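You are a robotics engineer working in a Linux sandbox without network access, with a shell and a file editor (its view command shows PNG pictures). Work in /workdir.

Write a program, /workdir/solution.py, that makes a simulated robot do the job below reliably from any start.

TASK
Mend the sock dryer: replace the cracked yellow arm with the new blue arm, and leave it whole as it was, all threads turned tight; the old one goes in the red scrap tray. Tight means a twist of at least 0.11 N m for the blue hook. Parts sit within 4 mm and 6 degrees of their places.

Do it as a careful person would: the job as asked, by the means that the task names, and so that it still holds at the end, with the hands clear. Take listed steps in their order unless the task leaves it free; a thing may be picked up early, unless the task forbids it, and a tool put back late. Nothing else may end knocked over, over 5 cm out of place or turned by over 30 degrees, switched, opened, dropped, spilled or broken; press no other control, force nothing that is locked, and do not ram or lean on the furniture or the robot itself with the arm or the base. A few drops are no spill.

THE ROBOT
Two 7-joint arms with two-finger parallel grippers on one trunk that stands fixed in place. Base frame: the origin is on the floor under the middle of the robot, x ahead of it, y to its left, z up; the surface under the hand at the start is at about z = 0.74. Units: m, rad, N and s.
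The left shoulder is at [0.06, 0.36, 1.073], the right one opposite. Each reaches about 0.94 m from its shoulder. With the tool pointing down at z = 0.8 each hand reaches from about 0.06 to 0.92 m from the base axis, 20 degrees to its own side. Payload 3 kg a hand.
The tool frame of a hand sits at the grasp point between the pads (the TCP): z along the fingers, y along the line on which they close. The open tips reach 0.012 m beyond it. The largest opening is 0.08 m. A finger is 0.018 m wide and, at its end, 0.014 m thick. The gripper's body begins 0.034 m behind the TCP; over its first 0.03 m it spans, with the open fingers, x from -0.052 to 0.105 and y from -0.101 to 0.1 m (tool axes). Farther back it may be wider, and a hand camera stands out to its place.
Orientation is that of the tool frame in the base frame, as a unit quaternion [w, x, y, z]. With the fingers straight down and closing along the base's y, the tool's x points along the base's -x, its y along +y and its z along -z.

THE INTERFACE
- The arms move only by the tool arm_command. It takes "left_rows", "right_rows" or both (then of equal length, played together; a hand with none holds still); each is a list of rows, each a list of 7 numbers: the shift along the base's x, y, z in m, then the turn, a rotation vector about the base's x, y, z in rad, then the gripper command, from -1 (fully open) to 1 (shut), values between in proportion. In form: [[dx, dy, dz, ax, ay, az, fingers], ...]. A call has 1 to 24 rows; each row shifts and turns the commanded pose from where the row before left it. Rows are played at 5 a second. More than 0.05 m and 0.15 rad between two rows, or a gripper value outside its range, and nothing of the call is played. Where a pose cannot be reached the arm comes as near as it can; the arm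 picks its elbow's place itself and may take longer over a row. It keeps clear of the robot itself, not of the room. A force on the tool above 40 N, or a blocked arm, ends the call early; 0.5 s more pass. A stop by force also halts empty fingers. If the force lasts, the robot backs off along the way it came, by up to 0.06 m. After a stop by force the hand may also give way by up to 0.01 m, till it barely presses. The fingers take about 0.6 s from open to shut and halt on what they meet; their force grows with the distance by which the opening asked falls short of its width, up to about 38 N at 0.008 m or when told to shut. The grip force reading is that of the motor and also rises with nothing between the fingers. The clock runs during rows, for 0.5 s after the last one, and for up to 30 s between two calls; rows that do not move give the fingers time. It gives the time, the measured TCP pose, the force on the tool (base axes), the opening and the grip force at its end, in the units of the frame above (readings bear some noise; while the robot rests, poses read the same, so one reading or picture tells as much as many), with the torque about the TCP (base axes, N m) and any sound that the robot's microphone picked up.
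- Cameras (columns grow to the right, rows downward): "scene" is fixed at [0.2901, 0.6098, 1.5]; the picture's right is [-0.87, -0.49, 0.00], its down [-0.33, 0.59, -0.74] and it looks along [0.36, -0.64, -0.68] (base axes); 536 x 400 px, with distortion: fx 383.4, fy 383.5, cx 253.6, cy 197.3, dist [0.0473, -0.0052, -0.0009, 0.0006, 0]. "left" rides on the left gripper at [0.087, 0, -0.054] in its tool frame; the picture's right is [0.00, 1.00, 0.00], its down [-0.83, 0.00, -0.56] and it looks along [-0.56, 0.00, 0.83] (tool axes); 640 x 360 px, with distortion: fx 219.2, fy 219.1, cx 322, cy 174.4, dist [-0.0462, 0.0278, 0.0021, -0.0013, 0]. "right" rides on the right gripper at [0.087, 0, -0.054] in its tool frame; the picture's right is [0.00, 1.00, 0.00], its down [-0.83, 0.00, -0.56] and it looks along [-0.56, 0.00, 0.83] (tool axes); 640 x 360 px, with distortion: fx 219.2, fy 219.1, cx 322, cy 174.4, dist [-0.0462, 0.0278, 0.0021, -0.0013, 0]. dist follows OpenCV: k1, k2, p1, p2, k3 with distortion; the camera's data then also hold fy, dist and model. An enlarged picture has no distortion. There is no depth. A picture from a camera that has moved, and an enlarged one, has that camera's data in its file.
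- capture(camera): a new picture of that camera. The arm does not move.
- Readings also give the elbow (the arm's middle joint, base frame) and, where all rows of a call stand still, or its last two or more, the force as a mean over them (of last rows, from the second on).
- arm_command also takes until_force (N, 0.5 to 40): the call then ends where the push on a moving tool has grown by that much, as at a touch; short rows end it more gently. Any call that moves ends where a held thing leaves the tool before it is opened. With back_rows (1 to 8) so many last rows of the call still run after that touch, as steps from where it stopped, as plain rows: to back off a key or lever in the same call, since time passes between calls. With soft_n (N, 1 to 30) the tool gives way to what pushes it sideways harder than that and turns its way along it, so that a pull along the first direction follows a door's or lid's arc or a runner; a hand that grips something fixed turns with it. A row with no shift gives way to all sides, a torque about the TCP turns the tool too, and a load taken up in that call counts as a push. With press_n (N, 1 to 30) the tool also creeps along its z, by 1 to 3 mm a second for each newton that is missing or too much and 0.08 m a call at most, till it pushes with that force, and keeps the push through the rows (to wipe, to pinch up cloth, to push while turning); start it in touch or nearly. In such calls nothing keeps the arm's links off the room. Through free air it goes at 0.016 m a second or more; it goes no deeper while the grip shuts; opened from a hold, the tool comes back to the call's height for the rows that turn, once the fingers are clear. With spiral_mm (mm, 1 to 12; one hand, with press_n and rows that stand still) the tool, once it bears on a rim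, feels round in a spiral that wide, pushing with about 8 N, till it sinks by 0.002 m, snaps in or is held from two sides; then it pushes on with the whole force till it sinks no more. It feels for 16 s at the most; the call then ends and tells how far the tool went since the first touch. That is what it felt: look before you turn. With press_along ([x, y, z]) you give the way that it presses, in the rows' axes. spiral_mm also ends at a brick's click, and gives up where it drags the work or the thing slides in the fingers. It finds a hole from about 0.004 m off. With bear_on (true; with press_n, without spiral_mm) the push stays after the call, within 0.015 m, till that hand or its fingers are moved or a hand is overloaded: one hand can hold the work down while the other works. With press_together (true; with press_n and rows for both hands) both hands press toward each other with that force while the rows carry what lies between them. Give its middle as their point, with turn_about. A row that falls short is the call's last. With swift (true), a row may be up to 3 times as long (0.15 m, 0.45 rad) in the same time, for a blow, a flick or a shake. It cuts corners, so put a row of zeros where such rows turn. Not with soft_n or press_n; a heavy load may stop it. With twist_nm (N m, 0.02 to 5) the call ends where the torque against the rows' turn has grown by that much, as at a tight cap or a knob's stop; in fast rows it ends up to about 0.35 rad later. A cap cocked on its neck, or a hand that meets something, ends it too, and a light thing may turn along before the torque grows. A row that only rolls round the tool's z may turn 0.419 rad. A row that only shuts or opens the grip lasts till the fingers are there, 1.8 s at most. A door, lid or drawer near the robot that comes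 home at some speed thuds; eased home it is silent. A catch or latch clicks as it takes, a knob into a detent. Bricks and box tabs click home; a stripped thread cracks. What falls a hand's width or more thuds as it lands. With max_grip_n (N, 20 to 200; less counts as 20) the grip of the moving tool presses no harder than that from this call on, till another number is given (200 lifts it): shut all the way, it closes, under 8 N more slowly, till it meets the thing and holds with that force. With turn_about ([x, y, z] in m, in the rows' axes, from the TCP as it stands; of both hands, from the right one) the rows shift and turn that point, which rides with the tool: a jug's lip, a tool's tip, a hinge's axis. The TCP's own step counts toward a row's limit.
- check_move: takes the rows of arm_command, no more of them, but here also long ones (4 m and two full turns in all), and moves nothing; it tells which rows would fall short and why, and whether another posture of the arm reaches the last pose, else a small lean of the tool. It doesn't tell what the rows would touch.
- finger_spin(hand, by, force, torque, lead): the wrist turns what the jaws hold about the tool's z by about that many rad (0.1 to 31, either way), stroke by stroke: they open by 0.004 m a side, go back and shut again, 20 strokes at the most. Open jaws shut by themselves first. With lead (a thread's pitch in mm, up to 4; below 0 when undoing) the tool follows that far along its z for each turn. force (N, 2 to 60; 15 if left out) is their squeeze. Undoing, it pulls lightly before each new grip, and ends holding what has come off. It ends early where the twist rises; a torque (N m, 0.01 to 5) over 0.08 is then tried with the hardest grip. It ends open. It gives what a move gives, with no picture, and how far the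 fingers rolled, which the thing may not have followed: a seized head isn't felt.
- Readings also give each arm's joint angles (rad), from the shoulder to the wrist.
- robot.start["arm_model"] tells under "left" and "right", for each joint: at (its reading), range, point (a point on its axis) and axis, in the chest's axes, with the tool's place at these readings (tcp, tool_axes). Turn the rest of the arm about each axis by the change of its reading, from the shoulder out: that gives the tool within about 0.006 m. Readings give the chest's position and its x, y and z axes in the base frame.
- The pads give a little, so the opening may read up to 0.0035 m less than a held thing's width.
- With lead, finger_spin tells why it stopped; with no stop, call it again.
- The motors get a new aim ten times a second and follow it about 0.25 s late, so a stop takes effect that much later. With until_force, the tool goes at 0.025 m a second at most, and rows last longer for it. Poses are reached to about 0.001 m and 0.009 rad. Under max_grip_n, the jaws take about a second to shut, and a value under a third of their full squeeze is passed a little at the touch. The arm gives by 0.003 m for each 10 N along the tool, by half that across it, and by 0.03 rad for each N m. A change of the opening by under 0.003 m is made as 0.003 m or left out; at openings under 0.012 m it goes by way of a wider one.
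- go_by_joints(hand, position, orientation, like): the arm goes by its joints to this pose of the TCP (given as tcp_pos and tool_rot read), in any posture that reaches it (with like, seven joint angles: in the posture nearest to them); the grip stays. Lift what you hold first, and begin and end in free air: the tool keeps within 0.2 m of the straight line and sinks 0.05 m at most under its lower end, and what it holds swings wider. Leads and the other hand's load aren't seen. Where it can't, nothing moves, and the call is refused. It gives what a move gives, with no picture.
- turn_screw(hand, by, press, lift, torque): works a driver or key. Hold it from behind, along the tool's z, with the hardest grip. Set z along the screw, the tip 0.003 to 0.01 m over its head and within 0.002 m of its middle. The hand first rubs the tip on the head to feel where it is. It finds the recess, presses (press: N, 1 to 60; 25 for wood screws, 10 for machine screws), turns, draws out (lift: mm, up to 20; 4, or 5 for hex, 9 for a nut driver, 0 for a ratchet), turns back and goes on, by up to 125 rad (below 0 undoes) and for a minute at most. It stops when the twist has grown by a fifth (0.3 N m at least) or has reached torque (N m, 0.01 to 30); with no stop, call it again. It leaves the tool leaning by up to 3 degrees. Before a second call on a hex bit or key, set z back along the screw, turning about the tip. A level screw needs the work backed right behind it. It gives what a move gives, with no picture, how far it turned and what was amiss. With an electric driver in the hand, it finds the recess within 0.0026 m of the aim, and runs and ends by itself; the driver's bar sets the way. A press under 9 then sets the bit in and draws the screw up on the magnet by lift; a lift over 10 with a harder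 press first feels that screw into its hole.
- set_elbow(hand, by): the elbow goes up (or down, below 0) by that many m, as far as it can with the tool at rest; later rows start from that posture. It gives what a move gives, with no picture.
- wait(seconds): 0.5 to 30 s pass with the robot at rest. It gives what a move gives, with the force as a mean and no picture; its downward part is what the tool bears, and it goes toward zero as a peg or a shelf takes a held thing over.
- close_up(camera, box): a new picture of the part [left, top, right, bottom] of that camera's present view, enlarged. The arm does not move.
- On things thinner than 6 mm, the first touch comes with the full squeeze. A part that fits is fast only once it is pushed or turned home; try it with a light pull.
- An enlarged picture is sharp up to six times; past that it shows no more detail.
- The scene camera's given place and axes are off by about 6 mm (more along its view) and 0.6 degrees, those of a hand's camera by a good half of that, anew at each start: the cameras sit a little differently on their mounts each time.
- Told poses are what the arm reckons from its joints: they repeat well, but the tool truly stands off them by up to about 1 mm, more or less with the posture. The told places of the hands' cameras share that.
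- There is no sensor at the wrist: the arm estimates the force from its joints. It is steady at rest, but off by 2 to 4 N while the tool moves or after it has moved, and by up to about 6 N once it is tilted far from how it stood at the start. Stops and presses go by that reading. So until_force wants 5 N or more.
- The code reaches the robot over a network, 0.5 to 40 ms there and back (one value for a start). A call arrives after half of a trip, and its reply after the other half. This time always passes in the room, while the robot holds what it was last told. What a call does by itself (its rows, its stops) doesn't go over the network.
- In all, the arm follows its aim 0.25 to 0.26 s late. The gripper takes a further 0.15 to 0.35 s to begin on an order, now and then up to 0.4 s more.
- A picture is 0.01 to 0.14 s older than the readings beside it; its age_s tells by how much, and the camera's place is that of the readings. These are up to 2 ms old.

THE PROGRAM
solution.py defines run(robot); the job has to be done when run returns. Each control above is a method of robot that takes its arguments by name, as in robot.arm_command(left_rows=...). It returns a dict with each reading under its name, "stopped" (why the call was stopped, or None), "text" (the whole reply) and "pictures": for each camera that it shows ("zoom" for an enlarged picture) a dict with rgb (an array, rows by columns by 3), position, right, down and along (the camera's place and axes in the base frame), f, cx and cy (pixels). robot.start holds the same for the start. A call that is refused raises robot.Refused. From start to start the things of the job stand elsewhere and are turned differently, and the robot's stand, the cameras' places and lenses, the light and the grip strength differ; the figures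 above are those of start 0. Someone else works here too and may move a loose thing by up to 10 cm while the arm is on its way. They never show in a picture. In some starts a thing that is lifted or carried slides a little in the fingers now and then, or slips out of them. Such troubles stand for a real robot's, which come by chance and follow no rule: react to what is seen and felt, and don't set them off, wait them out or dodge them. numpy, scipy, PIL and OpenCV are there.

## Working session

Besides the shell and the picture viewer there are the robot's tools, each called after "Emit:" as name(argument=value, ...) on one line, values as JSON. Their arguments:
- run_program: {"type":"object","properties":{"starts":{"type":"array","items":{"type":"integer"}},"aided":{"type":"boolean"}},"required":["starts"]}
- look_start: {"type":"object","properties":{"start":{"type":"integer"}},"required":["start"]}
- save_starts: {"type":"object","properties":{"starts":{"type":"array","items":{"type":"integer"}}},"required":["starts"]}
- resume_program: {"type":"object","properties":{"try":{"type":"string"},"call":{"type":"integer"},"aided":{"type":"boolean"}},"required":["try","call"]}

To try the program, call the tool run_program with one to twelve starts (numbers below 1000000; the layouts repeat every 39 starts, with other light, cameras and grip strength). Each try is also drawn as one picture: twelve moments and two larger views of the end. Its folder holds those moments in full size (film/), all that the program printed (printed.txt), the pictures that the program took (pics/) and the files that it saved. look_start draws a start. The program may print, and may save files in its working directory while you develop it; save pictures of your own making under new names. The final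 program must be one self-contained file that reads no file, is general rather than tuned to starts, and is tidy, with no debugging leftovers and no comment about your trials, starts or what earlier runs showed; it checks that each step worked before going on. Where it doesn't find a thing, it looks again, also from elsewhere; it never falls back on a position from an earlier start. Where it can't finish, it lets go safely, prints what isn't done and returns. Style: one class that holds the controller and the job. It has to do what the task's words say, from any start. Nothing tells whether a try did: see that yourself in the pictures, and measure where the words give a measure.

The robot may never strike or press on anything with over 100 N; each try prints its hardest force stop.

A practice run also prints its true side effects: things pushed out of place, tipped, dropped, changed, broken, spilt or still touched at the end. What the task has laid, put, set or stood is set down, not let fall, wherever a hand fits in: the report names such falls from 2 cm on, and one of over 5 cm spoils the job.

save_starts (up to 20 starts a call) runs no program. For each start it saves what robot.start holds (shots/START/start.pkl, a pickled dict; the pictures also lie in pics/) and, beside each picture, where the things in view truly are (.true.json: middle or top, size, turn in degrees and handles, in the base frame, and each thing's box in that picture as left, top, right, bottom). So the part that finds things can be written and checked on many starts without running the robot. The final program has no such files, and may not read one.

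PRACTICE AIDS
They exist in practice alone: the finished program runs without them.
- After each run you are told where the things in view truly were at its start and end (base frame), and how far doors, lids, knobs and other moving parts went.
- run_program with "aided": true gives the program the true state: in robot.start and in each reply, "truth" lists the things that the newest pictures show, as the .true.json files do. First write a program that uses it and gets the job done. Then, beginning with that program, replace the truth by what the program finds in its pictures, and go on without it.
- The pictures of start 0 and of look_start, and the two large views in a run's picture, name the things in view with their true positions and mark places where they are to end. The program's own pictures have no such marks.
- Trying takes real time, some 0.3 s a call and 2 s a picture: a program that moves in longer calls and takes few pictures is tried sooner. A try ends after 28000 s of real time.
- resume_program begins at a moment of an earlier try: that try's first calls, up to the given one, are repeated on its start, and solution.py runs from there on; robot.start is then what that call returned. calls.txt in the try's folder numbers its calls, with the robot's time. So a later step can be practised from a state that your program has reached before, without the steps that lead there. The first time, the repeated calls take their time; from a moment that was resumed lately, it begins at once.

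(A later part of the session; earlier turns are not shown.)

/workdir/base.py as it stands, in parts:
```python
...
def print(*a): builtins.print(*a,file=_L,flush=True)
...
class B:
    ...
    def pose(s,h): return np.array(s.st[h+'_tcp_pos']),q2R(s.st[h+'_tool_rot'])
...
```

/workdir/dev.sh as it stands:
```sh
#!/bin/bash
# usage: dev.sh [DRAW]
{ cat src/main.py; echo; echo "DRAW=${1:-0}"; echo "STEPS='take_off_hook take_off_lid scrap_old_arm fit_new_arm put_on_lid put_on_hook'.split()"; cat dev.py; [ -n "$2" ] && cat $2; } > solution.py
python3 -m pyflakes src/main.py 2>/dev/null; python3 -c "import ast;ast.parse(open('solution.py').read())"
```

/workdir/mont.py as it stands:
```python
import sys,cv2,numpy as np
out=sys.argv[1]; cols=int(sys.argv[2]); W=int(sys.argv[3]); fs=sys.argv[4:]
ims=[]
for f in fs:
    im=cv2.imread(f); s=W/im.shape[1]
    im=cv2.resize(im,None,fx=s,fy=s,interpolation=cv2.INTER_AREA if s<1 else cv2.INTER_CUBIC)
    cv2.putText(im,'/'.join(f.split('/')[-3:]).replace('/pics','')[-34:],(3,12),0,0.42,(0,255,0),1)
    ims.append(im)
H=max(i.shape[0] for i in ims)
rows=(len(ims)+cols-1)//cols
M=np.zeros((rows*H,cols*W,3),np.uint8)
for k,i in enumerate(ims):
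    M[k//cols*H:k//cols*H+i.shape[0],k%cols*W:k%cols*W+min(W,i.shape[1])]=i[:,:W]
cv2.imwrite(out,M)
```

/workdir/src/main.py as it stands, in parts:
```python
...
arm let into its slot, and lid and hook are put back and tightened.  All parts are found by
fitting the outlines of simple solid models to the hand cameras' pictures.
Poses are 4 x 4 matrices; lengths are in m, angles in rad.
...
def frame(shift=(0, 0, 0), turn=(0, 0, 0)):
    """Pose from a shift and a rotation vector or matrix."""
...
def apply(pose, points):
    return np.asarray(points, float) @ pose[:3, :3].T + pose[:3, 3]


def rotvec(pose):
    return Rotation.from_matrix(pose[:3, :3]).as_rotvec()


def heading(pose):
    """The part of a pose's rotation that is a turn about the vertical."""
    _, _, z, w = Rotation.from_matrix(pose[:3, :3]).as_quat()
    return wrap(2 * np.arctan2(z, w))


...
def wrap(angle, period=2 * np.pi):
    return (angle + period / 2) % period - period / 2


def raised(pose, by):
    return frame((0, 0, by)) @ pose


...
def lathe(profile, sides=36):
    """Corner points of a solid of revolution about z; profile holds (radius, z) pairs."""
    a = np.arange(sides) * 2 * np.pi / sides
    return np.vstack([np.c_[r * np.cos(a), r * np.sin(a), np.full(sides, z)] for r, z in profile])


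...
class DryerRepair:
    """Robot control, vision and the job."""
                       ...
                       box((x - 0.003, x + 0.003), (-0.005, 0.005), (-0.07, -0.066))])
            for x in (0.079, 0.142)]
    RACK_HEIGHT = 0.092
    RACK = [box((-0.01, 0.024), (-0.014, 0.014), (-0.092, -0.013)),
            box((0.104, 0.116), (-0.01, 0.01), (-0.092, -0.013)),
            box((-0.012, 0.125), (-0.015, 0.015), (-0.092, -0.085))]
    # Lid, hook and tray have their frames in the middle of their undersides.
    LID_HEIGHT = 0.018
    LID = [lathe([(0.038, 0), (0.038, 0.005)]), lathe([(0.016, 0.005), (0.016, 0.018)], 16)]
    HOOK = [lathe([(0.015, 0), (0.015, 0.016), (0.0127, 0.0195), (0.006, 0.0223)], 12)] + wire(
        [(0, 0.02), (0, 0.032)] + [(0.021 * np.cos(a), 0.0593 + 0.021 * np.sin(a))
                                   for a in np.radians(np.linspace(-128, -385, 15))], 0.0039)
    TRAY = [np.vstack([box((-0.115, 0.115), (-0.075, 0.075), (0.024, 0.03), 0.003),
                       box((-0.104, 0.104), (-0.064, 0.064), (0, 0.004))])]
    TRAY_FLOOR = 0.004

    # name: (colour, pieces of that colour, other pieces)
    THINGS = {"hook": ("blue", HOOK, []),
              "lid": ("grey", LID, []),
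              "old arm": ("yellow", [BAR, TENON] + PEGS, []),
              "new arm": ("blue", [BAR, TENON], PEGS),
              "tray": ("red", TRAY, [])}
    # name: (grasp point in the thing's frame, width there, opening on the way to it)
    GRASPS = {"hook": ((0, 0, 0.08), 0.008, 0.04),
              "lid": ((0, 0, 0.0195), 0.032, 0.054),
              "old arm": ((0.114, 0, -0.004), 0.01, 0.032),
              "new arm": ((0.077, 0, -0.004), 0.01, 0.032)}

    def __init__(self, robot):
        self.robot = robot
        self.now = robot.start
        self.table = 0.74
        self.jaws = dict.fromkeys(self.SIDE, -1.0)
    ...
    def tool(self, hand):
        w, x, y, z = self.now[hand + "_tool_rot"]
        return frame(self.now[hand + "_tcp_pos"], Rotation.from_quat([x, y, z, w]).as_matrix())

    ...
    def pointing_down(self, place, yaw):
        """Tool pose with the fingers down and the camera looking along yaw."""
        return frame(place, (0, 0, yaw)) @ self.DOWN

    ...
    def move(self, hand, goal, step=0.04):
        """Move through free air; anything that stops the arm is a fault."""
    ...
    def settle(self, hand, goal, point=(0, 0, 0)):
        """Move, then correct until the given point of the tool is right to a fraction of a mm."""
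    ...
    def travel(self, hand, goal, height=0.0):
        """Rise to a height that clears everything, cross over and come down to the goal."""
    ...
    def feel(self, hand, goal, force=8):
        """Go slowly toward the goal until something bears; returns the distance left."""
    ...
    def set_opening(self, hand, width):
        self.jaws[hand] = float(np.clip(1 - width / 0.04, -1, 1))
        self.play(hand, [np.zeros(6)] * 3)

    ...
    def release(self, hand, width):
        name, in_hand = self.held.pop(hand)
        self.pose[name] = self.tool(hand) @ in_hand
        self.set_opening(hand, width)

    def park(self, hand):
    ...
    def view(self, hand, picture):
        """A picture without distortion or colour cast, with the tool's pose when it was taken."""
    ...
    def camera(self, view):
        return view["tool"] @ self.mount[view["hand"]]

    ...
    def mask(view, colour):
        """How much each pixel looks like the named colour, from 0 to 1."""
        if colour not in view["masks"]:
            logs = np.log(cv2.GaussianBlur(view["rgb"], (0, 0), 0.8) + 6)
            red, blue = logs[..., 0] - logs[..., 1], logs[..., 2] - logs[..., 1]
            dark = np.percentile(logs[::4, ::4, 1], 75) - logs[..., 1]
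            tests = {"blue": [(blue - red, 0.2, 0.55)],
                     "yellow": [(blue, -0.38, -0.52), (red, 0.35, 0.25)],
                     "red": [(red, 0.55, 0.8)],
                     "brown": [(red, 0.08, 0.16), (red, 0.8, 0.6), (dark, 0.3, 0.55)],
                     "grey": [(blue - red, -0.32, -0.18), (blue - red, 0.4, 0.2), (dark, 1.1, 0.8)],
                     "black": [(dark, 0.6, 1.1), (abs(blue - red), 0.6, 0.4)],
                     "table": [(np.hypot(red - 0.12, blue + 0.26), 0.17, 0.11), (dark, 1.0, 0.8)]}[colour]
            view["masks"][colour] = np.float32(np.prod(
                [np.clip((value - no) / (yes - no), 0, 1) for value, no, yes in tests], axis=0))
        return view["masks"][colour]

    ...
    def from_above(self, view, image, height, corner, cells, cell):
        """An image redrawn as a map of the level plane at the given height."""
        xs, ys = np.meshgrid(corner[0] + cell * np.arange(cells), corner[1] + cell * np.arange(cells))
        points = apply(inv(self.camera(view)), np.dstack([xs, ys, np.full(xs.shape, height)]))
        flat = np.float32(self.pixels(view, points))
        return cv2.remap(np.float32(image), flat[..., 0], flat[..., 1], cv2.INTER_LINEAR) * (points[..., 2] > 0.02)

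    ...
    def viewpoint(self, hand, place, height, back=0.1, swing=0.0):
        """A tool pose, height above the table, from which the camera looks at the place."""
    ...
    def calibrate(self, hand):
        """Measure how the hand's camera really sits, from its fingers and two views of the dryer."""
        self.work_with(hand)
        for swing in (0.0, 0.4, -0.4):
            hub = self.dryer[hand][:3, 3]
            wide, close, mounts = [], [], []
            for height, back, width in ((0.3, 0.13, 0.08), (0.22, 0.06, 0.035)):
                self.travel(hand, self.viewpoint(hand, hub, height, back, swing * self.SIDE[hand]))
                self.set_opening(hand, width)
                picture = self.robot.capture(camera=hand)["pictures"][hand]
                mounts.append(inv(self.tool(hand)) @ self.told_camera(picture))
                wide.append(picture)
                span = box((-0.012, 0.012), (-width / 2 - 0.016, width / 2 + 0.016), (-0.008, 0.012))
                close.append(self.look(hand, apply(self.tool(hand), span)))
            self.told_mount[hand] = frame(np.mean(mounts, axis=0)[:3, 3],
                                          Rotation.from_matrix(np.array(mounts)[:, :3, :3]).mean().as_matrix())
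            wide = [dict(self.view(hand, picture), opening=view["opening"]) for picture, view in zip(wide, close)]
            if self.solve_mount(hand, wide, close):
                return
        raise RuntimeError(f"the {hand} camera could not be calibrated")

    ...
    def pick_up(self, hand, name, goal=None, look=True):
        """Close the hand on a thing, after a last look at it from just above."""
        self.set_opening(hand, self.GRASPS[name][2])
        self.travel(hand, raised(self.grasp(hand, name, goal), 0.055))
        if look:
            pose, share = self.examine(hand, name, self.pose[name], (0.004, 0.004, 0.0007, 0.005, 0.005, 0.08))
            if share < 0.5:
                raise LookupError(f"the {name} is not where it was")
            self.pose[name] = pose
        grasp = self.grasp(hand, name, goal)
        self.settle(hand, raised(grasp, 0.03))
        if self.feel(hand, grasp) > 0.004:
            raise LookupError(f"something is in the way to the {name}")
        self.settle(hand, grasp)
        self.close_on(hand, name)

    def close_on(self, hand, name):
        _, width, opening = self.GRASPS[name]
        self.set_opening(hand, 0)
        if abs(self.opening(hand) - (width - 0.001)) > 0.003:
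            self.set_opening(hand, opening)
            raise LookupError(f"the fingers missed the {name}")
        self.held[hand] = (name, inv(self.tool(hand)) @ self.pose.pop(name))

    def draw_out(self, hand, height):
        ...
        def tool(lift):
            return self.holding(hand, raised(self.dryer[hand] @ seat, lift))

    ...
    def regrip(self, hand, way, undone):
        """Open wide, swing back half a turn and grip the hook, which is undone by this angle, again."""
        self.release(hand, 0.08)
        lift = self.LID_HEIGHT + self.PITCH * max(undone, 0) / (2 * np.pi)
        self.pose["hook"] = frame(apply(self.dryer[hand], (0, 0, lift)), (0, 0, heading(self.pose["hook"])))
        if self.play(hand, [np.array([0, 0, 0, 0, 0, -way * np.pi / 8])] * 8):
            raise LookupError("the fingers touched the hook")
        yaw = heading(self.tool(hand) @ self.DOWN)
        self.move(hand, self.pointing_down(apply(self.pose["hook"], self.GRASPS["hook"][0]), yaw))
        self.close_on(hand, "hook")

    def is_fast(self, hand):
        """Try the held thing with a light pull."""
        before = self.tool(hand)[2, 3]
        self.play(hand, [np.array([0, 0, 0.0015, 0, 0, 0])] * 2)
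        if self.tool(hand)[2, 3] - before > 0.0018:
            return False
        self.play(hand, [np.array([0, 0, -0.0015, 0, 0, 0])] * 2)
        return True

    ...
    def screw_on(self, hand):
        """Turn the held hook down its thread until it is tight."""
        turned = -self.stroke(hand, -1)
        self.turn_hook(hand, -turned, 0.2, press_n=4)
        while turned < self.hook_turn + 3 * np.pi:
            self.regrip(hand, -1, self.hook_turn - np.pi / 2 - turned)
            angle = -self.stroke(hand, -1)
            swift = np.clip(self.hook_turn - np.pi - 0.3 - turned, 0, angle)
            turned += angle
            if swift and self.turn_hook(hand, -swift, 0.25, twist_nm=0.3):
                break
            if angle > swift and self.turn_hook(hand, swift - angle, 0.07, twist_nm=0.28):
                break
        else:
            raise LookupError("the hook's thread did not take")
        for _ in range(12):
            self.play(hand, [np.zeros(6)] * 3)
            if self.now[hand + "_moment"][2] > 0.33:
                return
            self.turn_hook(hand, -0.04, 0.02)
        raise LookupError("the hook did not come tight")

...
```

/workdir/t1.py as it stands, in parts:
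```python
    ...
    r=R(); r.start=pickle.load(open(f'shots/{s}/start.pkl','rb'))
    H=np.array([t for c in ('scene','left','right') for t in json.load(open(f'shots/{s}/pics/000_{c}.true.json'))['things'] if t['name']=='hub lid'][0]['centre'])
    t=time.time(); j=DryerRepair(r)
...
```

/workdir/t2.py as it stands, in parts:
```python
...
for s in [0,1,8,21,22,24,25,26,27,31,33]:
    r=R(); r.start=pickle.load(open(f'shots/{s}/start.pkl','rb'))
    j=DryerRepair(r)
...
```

```bash
cd /workdir && head -42 runs/016_start0/log.txt | cut -c1-200 | grep -v TRUTH; cd runs; python3 ../mont.py ../m.png 4 480 015_start0/fit_018_01[2-7].jpg 016_start0/fit_018_01[2-7].jpg; python3 - <<'EOF'
import json,glob
for r in ('015','016'):
    for f in sorted(glob.glob(f'{r}_start0/pics/*.json'))[:12]:
        d=json.load(open(f)); print(f,{k:d[k] for k in d if k in('position','age_s','f','cx','cy','along')})
EOF
```

```text
   0.0 #0    > survey()
   0.0 #0      < spot() = (0.6944, [591.6 -381.6 832.0 | 0.4 0.1 -0.0]) 
   0.0 #0      < spot() = (0.9697, [669.8 275.3 740.3 | 0.6 0.3 1.0]) 
   0.0 #0    > calibrate(left)
   0.0 #1            . 9 [-228.4 -139.8  -30.2] -> [ 329.4 -359.9 1069.2] [-0.1, -1.1, 0.0]
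   2.9 #2            . 8 [ -84.5 -136.1 -126.8] -> [ 564.5   17.4 1039.6] [0.7, -0.3, -1.1]
   5.0 #3            . 3 [0. 0. 0.] -> [ 564.8   17.6 1040.1] [0.8, -0.6, -1.1]
   6.1 #6            . 5 [ 58.7 -39.6 -80.1] -> [624.5 -22.3 959.7] [0.2, -0.3, -1.7]
   7.7 #7            . 3 [0. 0. 0.] -> [624.3 -22.1 960. ] [0.2, -0.5, -1.1]
   9.4 #9      mount left [0.8 -2.1 -2.1 | -0.0 0.0 -0.2] dryer [679.6 -50.4 821.4 | 150.0 -0.0 0.0]
   9.4 #9    > calibrate(right)
   9.4 #10           . 20 [-294.3  382.   110.4] -> [ 328.9  360.  1070.3] [1.4, -0.9, -0.9]
  14.3 #11           . 11 [226.7 246.  -28.9] -> [ 556.7 -113.6 1041. ] [2.2, -1.3, -0.1]
  17.1 #12           . 3 [0. 0. 0.] -> [ 556.6 -114.  1040.9] [1.5, -1.4, 0.0]
  18.2 #15           . 5 [ 62.8  31.6 -80.5] -> [619.8 -82.3 960.8] [1.6, 0.4, -0.3]
  19.8 #16           . 3 [0. 0. 0.] -> [619.7 -82.3 960.5] [1.5, 0.1, -0.8]
  21.5 #18     mount right [0.2 1.5 -1.8 | 0.3 0.3 -0.2] dryer [682.6 -48.8 817.9 | 150.1 0.0 0.0]
  21.5 #18   > take_off_hook()
  21.5 #18     > free_spot(right)
  21.5 #19             . 14 [-205.4 -100.6  156.4] -> [ 413.8 -183.5 1116.6] [3.2, 0.6, -0.2]
  25.1 #20     < free_spot = [ 0.4576 -0.2688  0.7369] 
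  25.1 #20     > locate(right, hook)
  25.1 #21             . 10 [ 225.6  111.6 -129.7] -> [640.2 -71.3 987.7] [2.2, -0.7, -0.9]
  27.7 #22       < spot() = (0.9672, [682.3 -49.0 836.9 | 90.8 0.1 0.4]) 
  27.7 #22     > pick_up(right, hook)
  27.7 #23             . 3 [0. 0. 0.] -> [639.9 -71.2 987.4] [2.3, 0.6, -0.6]
  29.2 #24             . 11 [ 42.9  22.4 -15.5] -> [682.7 -49.4 972.2] [1.2, 0.9, -0.3]
  32.1 #25       < examine() = ([679.6 -48.8 838.1 | 90.2 0.2 0.0], 0.9048) 
  32.1 #26             . 1 [ -3.    1.  -24.1] -> [679.8 -48.2 948.5] [0.1, -0.5, -0.7]
  32.9 #27             . 1 [-0.1 -0.1 -0.3] -> [679.5 -48.4 948.1] [-1.0, -1.0, -1.1]
  33.6 #27       < settle(right, [679.7 -48.4 948.1 | -89.8 -0.2 180.0]) = None tcp [679.5 -48.4 948.1 | 90.0 0.4 -0.1] F[-1.0, -1.0, -1.1] M[0.09, -0.06, 0.08] op 0.0398
015_start0/pics/000_left.json {'position': [0.5639, 0.153, 1.2205], 'along': [0.5612, 0.0005, -0.8277], 'f': 219.2, 'cx': 322.0, 'cy': 174.4, 'age_s': 0.024}
015_start0/pics/000_right.json {'position': [0.4717, -0.2203, 1.1525], 'along': [0.5622, -0.0007, -0.827], 'f': 219.2, 'cx': 322.0, 'cy': 174.4, 'age_s': 0.027}
015_start0/pics/000_scene.json {'position': [0.2901, 0.6098, 1.5], 'along': [0.3608, -0.6423, -0.6762], 'f': 383.4, 'cx': 253.6, 'cy': 197.3, 'age_s': 0.087}
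015_start0/pics/005_left.json {'position': [0.4935, 0.0653, 1.0941], 'along': [0.4636, -0.3122, -0.8292], 'f': 219.2, 'cx': 322.0, 'cy': 174.4, 'age_s': 0.047}
015_start0/pics/006_zoom.json {'position': [0.4935, 0.0653, 1.0941], 'along': [0.4636, -0.3122, -0.8292], 'f': 402.8, 'cx': 317.0, 'cy': 12.4, 'age_s': 0.054}
015_start0/pics/009_left.json {'position': [0.5529, 0.0258, 1.0128], 'along': [0.4645, -0.3169, -0.827], 'f': 219.2, 'cx': 322.0, 'cy': 174.4, 'age_s': 0.028}
015_start0/pics/010_zoom.json {'position': [0.5529, 0.0258, 1.0128], 'along': [0.4645, -0.3168, -0.827], 'f': 636.5, 'cx': 317.3, 'cy': -94.7, 'age_s': 0.025}
015_start0/pics/015_right.json {'position': [0.4796, -0.1524, 1.0934], 'along': [0.5038, 0.2496, -0.8269], 'f': 219.2, 'cx': 322.0, 'cy': 174.4, 'age_s': 0.028}
015_start0/pics/016_zoom.json {'position': [0.4796, -0.1524, 1.0934], 'along': [0.5038, 0.2496, -0.8269], 'f': 400.6, 'cx': 318.9, 'cy': 14.2, 'age_s': 0.034}
015_start0/pics/020_right.json {'position': [0.5424, -0.1216, 1.0119], 'along': [0.501, 0.2568, -0.8265], 'f': 219.2, 'cx': 322.0, 'cy': 174.4, 'age_s': 0.041}
015_start0/pics/021_zoom.json {'position': [0.5424, -0.1216, 1.0119], 'along': [0.501, 0.2568, -0.8265], 'f': 631.3, 'cx': 320.3, 'cy': -102.7, 'age_s': 0.047}
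015_start0/pics/024_right.json {'position': [0.3344, -0.2236, 1.1731], 'along': [0.5038, 0.2496, -0.827], 'f': 219.2, 'cx': 322.0, 'cy': 174.4, 'age_s': 0.036}
016_start0/pics/000_left.json {'position': [0.5639, 0.153, 1.2205], 'along': [0.5612, 0.0005, -0.8277], 'f': 219.2, 'cx': 322.0, 'cy': 174.4, 'age_s': 0.024}
016_start0/pics/000_right.json {'position': [0.4717, -0.2203, 1.1525], 'along': [0.5622, -0.0007, -0.827], 'f': 219.2, 'cx': 322.0, 'cy': 174.4, 'age_s': 0.027}
016_start0/pics/000_scene.json {'position': [0.2901, 0.6098, 1.5], 'along': [0.3608, -0.6423, -0.6762], 'f': 383.4, 'cx': 253.6, 'cy': 197.3, 'age_s': 0.087}
016_start0/pics/005_left.json {'position': [0.4937, 0.0652, 1.0938], 'along': [0.4639, -0.3122, -0.829], 'f': 219.2, 'cx': 322.0, 'cy': 174.4, 'age_s': 0.027}
016_start0/pics/006_zoom.json {'position': [0.4937, 0.0652, 1.0938], 'along': [0.4639, -0.3122, -0.829], 'f': 402.8, 'cx': 317.0, 'cy': 12.4, 'age_s': 0.034}
016_start0/pics/009_left.json {'position': [0.5532, 0.0258, 1.0134], 'along': [0.4645, -0.3163, -0.8271], 'f': 219.2, 'cx': 322.0, 'cy': 174.4, 'age_s': 0.04}
016_start0/pics/010_zoom.json {'position': [0.5532, 0.0258, 1.0134], 'along': [0.4645, -0.3163, -0.8271], 'f': 636.5, 'cx': 317.3, 'cy': -94.7, 'age_s': 0.037}
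016_start0/pics/015_right.json {'position': [0.4794, -0.1532, 1.0932], 'along': [0.5006, 0.2544, -0.8274], 'f': 219.2, 'cx': 322.0, 'cy': 174.4, 'age_s': 0.05}
016_start0/pics/016_zoom.json {'position': [0.4794, -0.1532, 1.0932], 'along': [0.5006, 0.2544, -0.8274], 'f': 400.6, 'cx': 318.9, 'cy': 14.2, 'age_s': 0.023}
016_start0/pics/020_right.json {'position': [0.542, -0.1209, 1.0126], 'along': [0.5046, 0.2514, -0.826], 'f': 219.2, 'cx': 322.0, 'cy': 174.4, 'age_s': 0.03}
016_start0/pics/021_zoom.json {'position': [0.542, -0.1209, 1.0126], 'along': [0.5046, 0.2514, -0.826], 'f': 631.3, 'cx': 320.3, 'cy': -102.7, 'age_s': 0.026}
016_start0/pics/024_right.json {'position': [0.3369, -0.2222, 1.1688], 'along': [0.5013, 0.2544, -0.8271], 'f': 219.2, 'cx': 322.0, 'cy': 174.4, 'age_s': 0.021}
```

View /workdir/m.png

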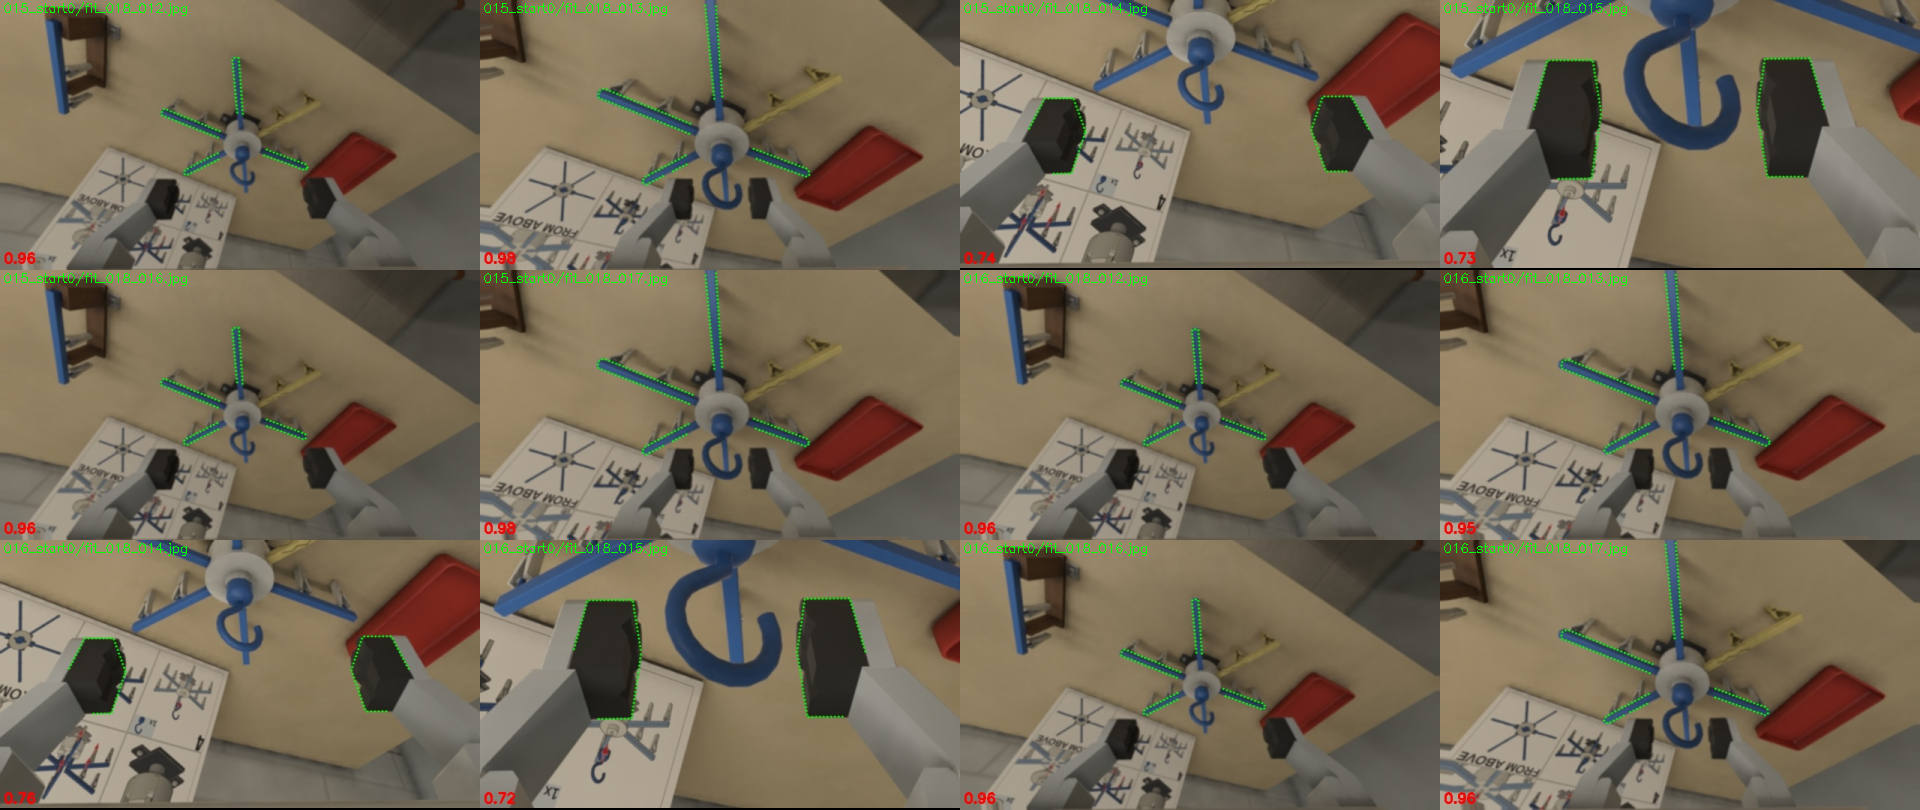

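```bash
cd /workdir && python3 - <<'EOF'
s=open('src/main.py').read()
old=s[s.index('        for swing in (0.0, 0.4, -0.4):\n            hub'):s.index('                self.set_opening(hand, width)\n                picture')]
new='''        for height in (0.25, 0.3, 0.22):
            hub = self.dryer[hand][:3, 3]
            wide, close, mounts = [], [], []
            for swing, back, width in ((-0.8, 0.11, 0.08), (0.0, -0.03, 0.055), (0.8, 0.11, 0.035)):
                self.travel(hand, self.viewpoint(hand, hub, height, back, swing * self.SIDE[hand]))
'''
s=s.replace(old,new)
s=s.replace('from its fingers and two views of the dryer','from its fingers and three views of the dryer')
s=s.replace('''        self.settle(hand, raised(grasp, 0.03))
        if self.feel(hand, grasp) > 0.004:
            raise LookupError(f"something is in the way to the {name}")
        self.settle(hand, grasp)
        self.close_on(hand, name)

    def close_on(self, hand, name):
''','''        self.settle(hand, raised(grasp, 0.03))
        if self.feel(hand, grasp) > 0.004:
            raise LookupError(f"something is in the way to the {name}")
        self.close_on(hand, name, grasp)

    def close_on(self, hand, name, grasp):
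        """Shut the fingers, which centre the thing between them, and check that they hold it."""
''')
s=s.replace('''        self.held[hand] = (name, inv(self.tool(hand)) @ self.pose.pop(name))
''','''        miss = inv(self.tool(hand)) @ grasp
        miss = frame(miss[:3, 3] * (1, 0, 1), rotvec(miss) * (0, 1, 0))
        self.held[hand] = (name, miss @ inv(grasp) @ self.pose.pop(name))
''')
s=s.replace('''        yaw = heading(self.tool(hand) @ self.DOWN)
        self.move(hand, self.pointing_down(apply(self.pose["hook"], self.GRASPS["hook"][0]), yaw))
        self.close_on(hand, "hook")
''','''        yaw = heading(self.tool(hand) @ self.DOWN)
        yaw += wrap(heading(self.pose["hook"]) - yaw, np.pi)
        grasp = self.pointing_down(apply(self.pose["hook"], self.GRASPS["hook"][0]), yaw)
        self.move(hand, grasp)
        self.close_on(hand, "hook", grasp)
''')
s=s.replace('before > 0.0018:','before > 0.0011:')
s=s.replace('self.hook_turn - np.pi - 0.3 - turned','self.hook_turn - 2 * np.pi - turned')
s=s.replace('"lid": ((0, 0, 0.0195)','"lid": ((0, 0, 0.0205)')
open('src/main.py','w').write(s)
EOF
./dev.sh 2
```

```text
(no output)
```

Emit:
run_program(starts=[0], aided=true)

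```text
start 0: the program ran to its end; ended at 188 s after 121 calls; force stops 0; side effects: dryer lid is still touched; picture: runs/017_start0/film.png
truly, at the start (base frame, m): blue arm middle [0.68, -0.145, 0.785], turned -90.0 degrees; blue arm middle [0.762, -0.097, 0.785], turned -30.0 degrees; blue arm middle [0.762, -0.003, 0.785], turned 30.0 degrees; blue arm middle [0.68, 0.044, 0.785], turned 90.0 degrees; blue arm middle [0.673, -0.38, 0.797], turned 0.0 degrees; blue arm middle [0.598, -0.097, 0.785], turned -150.0 degrees; hub lid middle [0.68, -0.05, 0.83], turned -90.0 degrees; blue hook middle [0.68, -0.05, 0.882], turned -90.0 degrees; cracked yellow arm middle [0.598, -0.003, 0.785], turned 150.0 degrees; scrap tray top [0.68, 0.29, 0.744], turned -90.0 degrees; red scrap tray middle [0.68, 0.29, 0.755], turned -90.0 degrees
truly, at the end (base frame, m): blue arm middle [0.68, -0.145, 0.784], turned -90.0 degrees; blue arm middle [0.762, -0.097, 0.784], turned -30.0 degrees; blue arm middle [0.762, -0.003, 0.784], turned 30.0 degrees; blue arm middle [0.68, 0.044, 0.784], turned 90.0 degrees; blue arm middle [0.673, -0.38, 0.797], turned 0.0 degrees; blue arm middle [0.598, -0.097, 0.784], turned -150.0 degrees; hub lid middle [0.39, -0.126, 0.737], turned -75.0 degrees; blue hook middle [0.459, -0.276, 0.783], turned -124.0 degrees; cracked yellow arm middle [0.598, -0.003, 0.784], turned 150.0 degrees; scrap tray top [0.68, 0.29, 0.744], turned -90.0 degrees
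CRASH LookupError('the lid does not bear where it should')
```

```bash
cd /workdir && cat > lg.sh <<'EOF'
#!/bin/bash
# lg.sh run [from-pattern] : compact log
f=$(ls -d runs/$1*| head -1)/log.txt
sed -n "/${2:-survey}/,\$p" $f | grep -v '^ *[0-9.]* #[0-9]* *\. ' | sed -e 's/  */ /g' -e 's/(\(right\|left\), \[[^]]*\]/(\1/' | cut -c1-${W:-170}
EOF
chmod +x lg.sh; ./lg.sh 017 | grep -v -e 'release' -e 'TRUTH blue arm' -e is_fast | head -70; cd runs; python3 ../mont.py ../m.png 2 640 $(ls 017_start0/pics/*.png | tail -5) 017_start0/film/$(ls 017_start0/film | tail -1)
```

```text
 0.0 #0 > survey()
 0.0 #0 < spot() = (0.6944, [591.6 -381.6 832.0 | 0.4 0.1 -0.0]) 
 0.0 #0 < spot() = (0.9697, [669.8 275.3 740.3 | 0.6 0.3 1.0]) 
 0.0 #0 > calibrate(left)
 7.1 #4 TRUTH hub lid [0.68, -0.05, 0.83] -90.0 0
 7.1 #4 TRUTH blue hook [0.68, -0.05, 0.882] -90.0 0
 7.1 #4 TRUTH cracked yellow arm [0.598, -0.003, 0.785] 150.0 1
 7.1 #4 TRUTH red scrap tray [0.68, 0.29, 0.755] -90.0 0
 11.0 #8 TRUTH leaflet [1.025, -0.155, 0.873] -97.0 0
 15.0 #13 mount left [0.7 -1.5 -2.3 | -0.1 0.0 0.1] dryer [679.6 -50.5 819.6 | 150.1 -0.0 0.0]
 15.0 #13 > calibrate(right)
 31.1 #26 mount right [0.4 1.3 -1.7 | 0.4 0.2 -0.2] dryer [679.9 -50.0 821.3 | 150.0 0.0 0.0]
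 31.1 #26 > take_off_hook()
 31.1 #26 > free_spot(right)
 34.8 #28 < free_spot = [ 0.4599 -0.275 0.7403] 
 34.8 #28 > locate(right, hook)
 37.4 #30 < spot() = (0.9677, [680.2 -50.2 838.9 | 89.7 0.1 0.1]) 
 37.4 #30 > pick_up(right, hook)
 41.9 #33 < examine() = ([679.7 -49.3 838.8 | 90.1 0.1 0.0], 0.9556) 
 42.6 #34 < settle(right) = None tcp [679.9 -49.1 948.9 | 90.0 0.1 -0.2] F[2.3, -0.9, 1.4] M[0.17, 0.19, 0.08] op 0.04
 45.2 #35 < feel(right) = 0.0010 tcp [680.2 -48.7 919.5 | 90.0 0.0 -0.2] F[3.4, 0.7, -0.6] M[0.08, 0.36, 0.02] op 0.04
 46.7 #36 > unscrew(right)
 48.4 #37 < turn_hook(right, 1.2507, 0.2500) = None tcp [678.8 -49.6 919.5 | 161.9 0.1 0.5] F[-2.6, -4.4, 0.6] M[0.25, 0.16, 0.1] op 0.0073
 57.4 #43 < regrip(right, 1, 1.2507) = None tcp [679.3 -49.8 919.9 | -17.9 -0.1 -0.3] F[0.1, -2.3, -0.2] M[0.05, 0.15, -0.04] op 0.007
 60.5 #44 < turn_hook(right, 3.1339, 0.2500) = None tcp [680.1 -50.2 920.8 | 162.2 -0.1 -0.3] F[-0.1, -3.2, 1.4] M[0.26, 0.11, -0.03] op 0.007
 69.7 #50 < regrip(right, 1, 4.3846) = None tcp [679.7 -49.8 920.5 | -17.4 0.1 -0.4] F[0.9, -1.0, 0.0] M[-0.1, 0.24, -0.07] op 0.007
 72.8 #51 < turn_hook(right, 3.1237, 0.2500) = None tcp [680.0 -50.1 921.3 | 161.9 0.1 -0.2] F[3.5, -2.4, 0.3] M[0.07, 0.26, -0.14] op 0.007
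 81.4 #57 < regrip(right, 1, 7.5084) = None tcp [679.5 -49.8 921.2 | -17.6 0.0 0.0] F[-2.6, -1.4, -0.2] M[0.02, 0.08, 0.02] op 0.007
 84.5 #58 < turn_hook(right, 3.1278, 0.2500) = None tcp [680.2 -50.1 922.0 | 161.7 0.0 0.0] F[2.3, -0.3, 2.2] M[-0.11, 0.21, -0.04] op 0.007
 93.3 #64 < regrip(right, 1, 10.6362) = None tcp [680.1 -50.0 921.8 | -18.1 -0.1 -0.1] F[0.6, -1.3, -1.2] M[0.2, 0.02, -0.14] op 0.007
 96.4 #65 < turn_hook(right, 3.1351, 0.2500) = None tcp [680.0 -50.0 922.6 | 161.9 -0.1 -0.1] F[0.2, -0.2, 0.6] M[0.11, 0.03, 0.03] op 0.007
 104.8 #71 < regrip(right, 1, 13.7713) = None tcp [680.3 -50.2 921.9 | -18.1 -0.4 -0.1] F[1.4, -0.6, -0.9] M[0.06, 0.2, -0.07] op 0.0073
 107.9 #72 < turn_hook(right, 3.1347, 0.2500) = None tcp [679.3 -49.8 922.6 | 162.1 -0.3 -0.2] F[-1.3, -1.4, 2.6] M[0.24, -0.15, 0.01] op 0.0073
 116.7 #78 < regrip(right, 1, 16.9060) = None tcp [679.9 -50.2 922.4 | -17.8 0.2 -0.3] F[1.5, 0.3, -0.6] M[0.11, 0.22, -0.05] op 0.0073
 119.8 #79 < turn_hook(right, 3.1310, 0.2500) = None tcp [679.8 -50.0 923.3 | 162.2 0.2 -0.1] F[0.9, -0.9, -0.5] M[0.1, 0.13, -0.01] op 0.0073
 128.8 #85 < regrip(right, 1, 20.0370) = None tcp [679.9 -50.1 923.3 | -17.5 -0.3 -0.2] F[1.9, -3.1, -1.2] M[0.17, 0.14, -0.09] op 0.0073
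 131.9 #86 < turn_hook(right, 3.1252, 0.2500) = None tcp [679.6 -49.8 924.1 | 161.8 -0.0 -0.2] F[1.8, -0.8, 2.0] M[0.09, 0.27, -0.1] op 0.0073
 140.7 #92 < regrip(right, 1, 23.1622) = None tcp [679.6 -49.9 923.8 | -18.1 -0.0 -0.2] F[0.2, -0.4, 0.4] M[-0.08, 0.08, -0.14] op 0.0073
 143.8 #93 < turn_hook(right, 3.1355, 0.2500) = None tcp [679.6 -49.2 924.6 | 161.6 0.2 -0.0] F[2.1, -2.4, 1.9] M[0.14, 0.21, 0.03] op 0.0073
 146.8 #95 < feel(right, 15) = 0.0005 tcp [679.2 -49.2 946.8 | 161.2 0.2 -0.2] F[2.5, 0.2, -2.2] M[0.12, 0.24, -0.23] op 0.0073
 146.8 #95 > put_aside(right)
 151.0 #97 TRUTH blue hook [0.46, -0.275, 0.913] -123.0 0
 151.0 #98 < examine() = ([459.5 -274.6 869.8 | 56.7 0.0 0.4], 0.9455) 
 151.0 #98 grip change(tool frame) [-0.2 0.3 0.2 | -0.0 0.2 -0.4] now [459.5 -274.6 869.8 | 56.7 0.0 0.4]
 153.2 #100 STOP stopped in row 7 (right hand): the force on the tool changed by as much as was asked; the 
 155.1 #101 STOP stopped in row 2 (right hand): the force on the tool changed by as much as was asked; the 
 156.0 #101 < feel(right, 5) = 0.0076 tcp [460.1 -275.4 819.9 | 56.2 -0.4 -0.5] F[0.2, -0.6, 0.5] M[0.12, 0.03, 0.12] op 0.0073
 159.1 #103 > take_off_lid()
 159.1 #103 > free_spot(right)
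 162.6 #105 TRUTH blue hook [0.459, -0.276, 0.783] -124.0 0
 162.6 #105 < free_spot = [ 0.3899 -0.13 0.7403] 
 162.6 #105 > pick_up(right, lid)
 171.8 #113 < settle(right) = None tcp [680.2 -50.0 872.0 | 75.0 0.5 -0.1] F[1.3, 0.6, -0.7] M[-0.06, 0.27, 0.08] op 0.0543
 174.4 #114 < feel(right) = 0.0010 tcp [680.1 -50.2 840.9 | 75.0 0.1 -0.1] F[1.8, 0.8, 1.2] M[-0.07, 0.19, 0.17] op 0.0543
 179.5 #116 < feel(right, 15) = 0.0007 tcp [679.5 -49.7 881.1 | 75.0 -0.3 0.2] F[0.9, 0.0, -2.3] M[0.1, 0.15, -0.07] op 0.0311
 179.5 #116 > put_aside(right)
 182.6 #118 TRUTH hub lid [0.39, -0.13, 0.939] -75.0 0
 182.6 #118 TRUTH cracked yellow arm [0.598, -0.003, 0.784] 150.0 1
 182.6 #119 < examine() = ([389.7 -134.6 934.2 | 164.8 0.2 0.5], 0.8066) 
 182.6 #119 grip change(tool frame) [4.2 -0.3 -3.9 | -0.0 0.2 0.0] now [389.7 -134.6 934.2 | 164.8 0.2 0.5]
 187.6 #121 < feel(right, 5) = 0.0006 tcp [390.0 -125.4 748.3 | 89.8 -0.7 -0.1] F[1.7, 0.7, 1.2] M[0.07, 0.23, 0.0] op 0.0311
 187.6 #121 ! put_aside LookupError('the lid does not bear where it should')
 187.6 #121 ! take_off_lid LookupError('the lid does not bear where it should')
 187.6 #121 Traceback (most recent call last):
 File "solution.py", line 1177, in run
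 try: j.run()
 ~~~~~^^
 File "solution.py", line 1075, in run
 step()
 ~~~~^^
```

View /workdir/m.png

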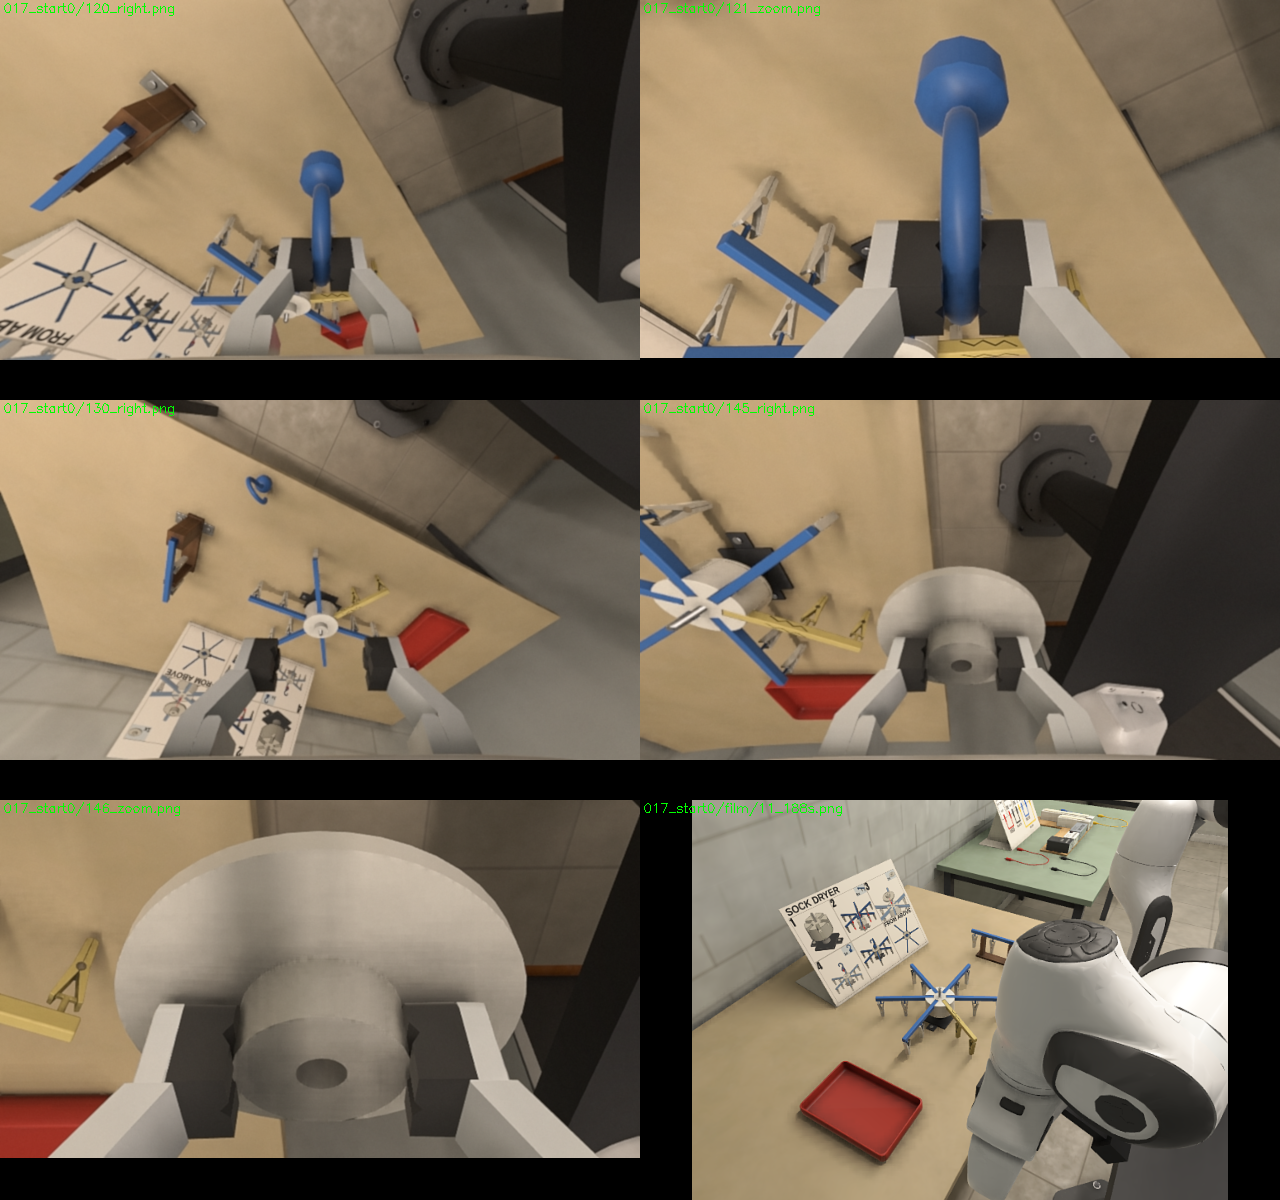

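```bash
cd /workdir && cat > t3.py <<'EOF'
import pickle,sys,time,json,numpy as np
sys.path.insert(0,'src')
from main import *
np.set_printoptions(precision=2,suppress=True,linewidth=200)
class R: pass
ims=[]
for s in range(0,40):
    r=R(); r.start=pickle.load(open(f'shots/{s}/start.pkl','rb'))
    H=np.array([t for c in ('scene','left','right') for t in json.load(open(f'shots/{s}/pics/000_{c}.true.json'))['things'] if t['name']=='hub lid'][0]['centre'])
    j=DryerRepair(r)
    for h in ('right','left'):
        v=j.view(h,r.start['pictures'][h])
        if j.camera(v)[0,3]>H[0]-0.3: continue
        top=np.dstack([j.from_above(v,v['rgb'][...,k]*v['seen'],0.74,H[:2]-0.6,240,0.005) for k in range(3)])
        ims.append(np.clip(top,0,255).astype(np.uint8)[::-1,:,::-1].copy()); cv2.putText(ims[-1],f'{s}{h[0]}',(3,12),0,.45,(0,255,0))
        L=np.log(cv2.GaussianBlur(top,(0,0),1)+6); rd=L[...,0]-L[...,1]; bl=L[...,2]-L[...,1]; ok=cv2.erode(np.uint8(top[...,1]>5),np.ones((7,7)))>0
        X,Y=np.meshgrid(np.arange(240)*.005-.6,np.arange(240)*.005-.6)
        out=[]
        for m in ((X>-.25)&(X<-.19)&(abs(Y)<.5)&(abs(Y)>.15),(X<-.31)&(abs(Y)<.5)):
            m=m&ok
            if m.sum()>50: out.append(f"r{np.percentile(rd[m],[5,50,95])} b{np.percentile(bl[m],[5,50,95])} G{np.percentile(top[...,1][m],[5,50,95]).round()}")
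        print(s,h[0],' | '.join(out))
while len(ims)%8: ims.append(ims[0]*0)
cv2.imwrite('m.png',np.vstack([np.hstack(ims[i:i+8]) for i in range(0,len(ims),8)]))
EOF
python3 t3.py
```

```text
2 l r[0.11 0.11 0.12] b[-0.27 -0.26 -0.24] G[114. 138. 166.] | r[0.05 0.06 0.07] b[-0.16 -0.13 -0.13] G[ 79. 118. 144.]
6 r r[0.11 0.12 0.13] b[-0.27 -0.26 -0.23] G[ 86. 112. 134.] | r[0.02 0.08 0.09] b[-0.16 -0.14 -0.08] G[ 60.  85. 120.]
12 r r[0.11 0.12 0.12] b[-0.27 -0.26 -0.24] G[ 85. 110. 141.] | r[0.01 0.07 0.08] b[-0.16 -0.14 -0.08] G[ 66.  92. 124.]
15 r r[0.11 0.12 0.13] b[-0.28 -0.26 -0.25] G[ 99. 117. 144.] | r[0.01 0.07 0.08] b[-0.16 -0.14 -0.08] G[ 64.  94. 127.]
17 r r[0.11 0.12 0.13] b[-0.27 -0.26 -0.24] G[ 98. 117. 138.] | r[0.03 0.08 0.09] b[-0.16 -0.14 -0.09] G[ 71.  91. 128.]
23 r r[0.11 0.11 0.13] b[-0.27 -0.26 -0.24] G[104. 119. 145.] | r[0.01 0.07 0.08] b[-0.16 -0.14 -0.09] G[ 69. 101. 131.]
26 r r[0.11 0.12 0.13] b[-0.27 -0.25 -0.23] G[112. 122. 137.] | r[0.04 0.07 0.08] b[-0.16 -0.14 -0.11] G[ 70.  94. 124.]
34 r r[0.12 0.12 0.12] b[-0.28 -0.26 -0.24] G[ 94. 115. 135.] | r[0.01 0.07 0.09] b[-0.18 -0.15 -0.09] G[ 55.  80. 122.]
34 l r[0.11 0.12 0.12] b[-0.27 -0.25 -0.22] G[102. 128. 152.] | r[0.06 0.07 0.08] b[-0.16 -0.14 -0.12] G[ 76. 118. 142.]
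38 l r[0.1  0.11 0.12] b[-0.27 -0.26 -0.24] G[122. 136. 172.] | r[0.03 0.06 0.08] b[-0.17 -0.14 -0.09] G[ 54. 110. 149.]
```

View /workdir/m.png

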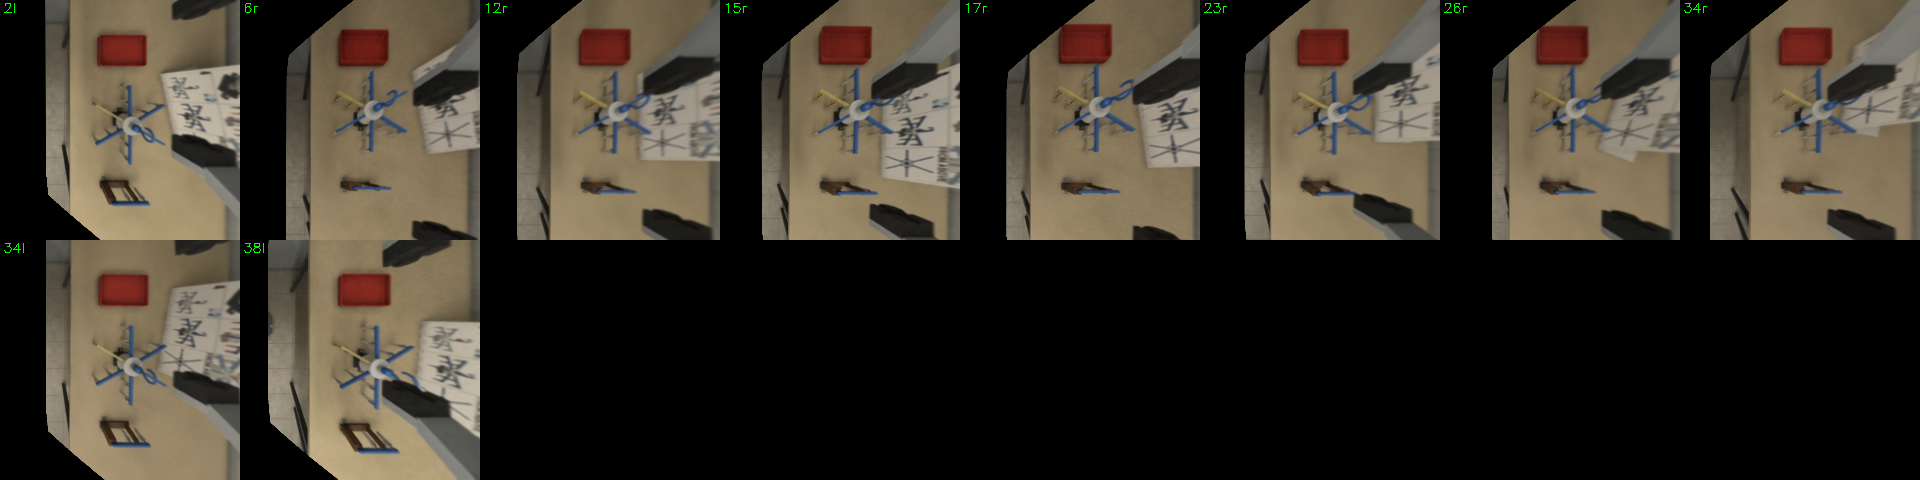

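```bash
cd /workdir && python3 - <<'EOF'
s=open('src/main.py').read()
s=s.replace('''"table": [(np.hypot(red - 0.12, blue + 0.26), 0.17, 0.11), (dark, 1.0, 0.8)]}''','''"table": [(np.hypot(red - 0.12, blue + 0.26), 0.08, 0.05), (dark, 1.0, 0.8)]}''')
s=s.replace('lathe([(0.038, 0), (0.038, 0.005)])','lathe([(0.04, 0), (0.04, 0.005)])')
open('src/main.py','w').write(s)
EOF
./dev.sh 2
```

```text
(no output)
```

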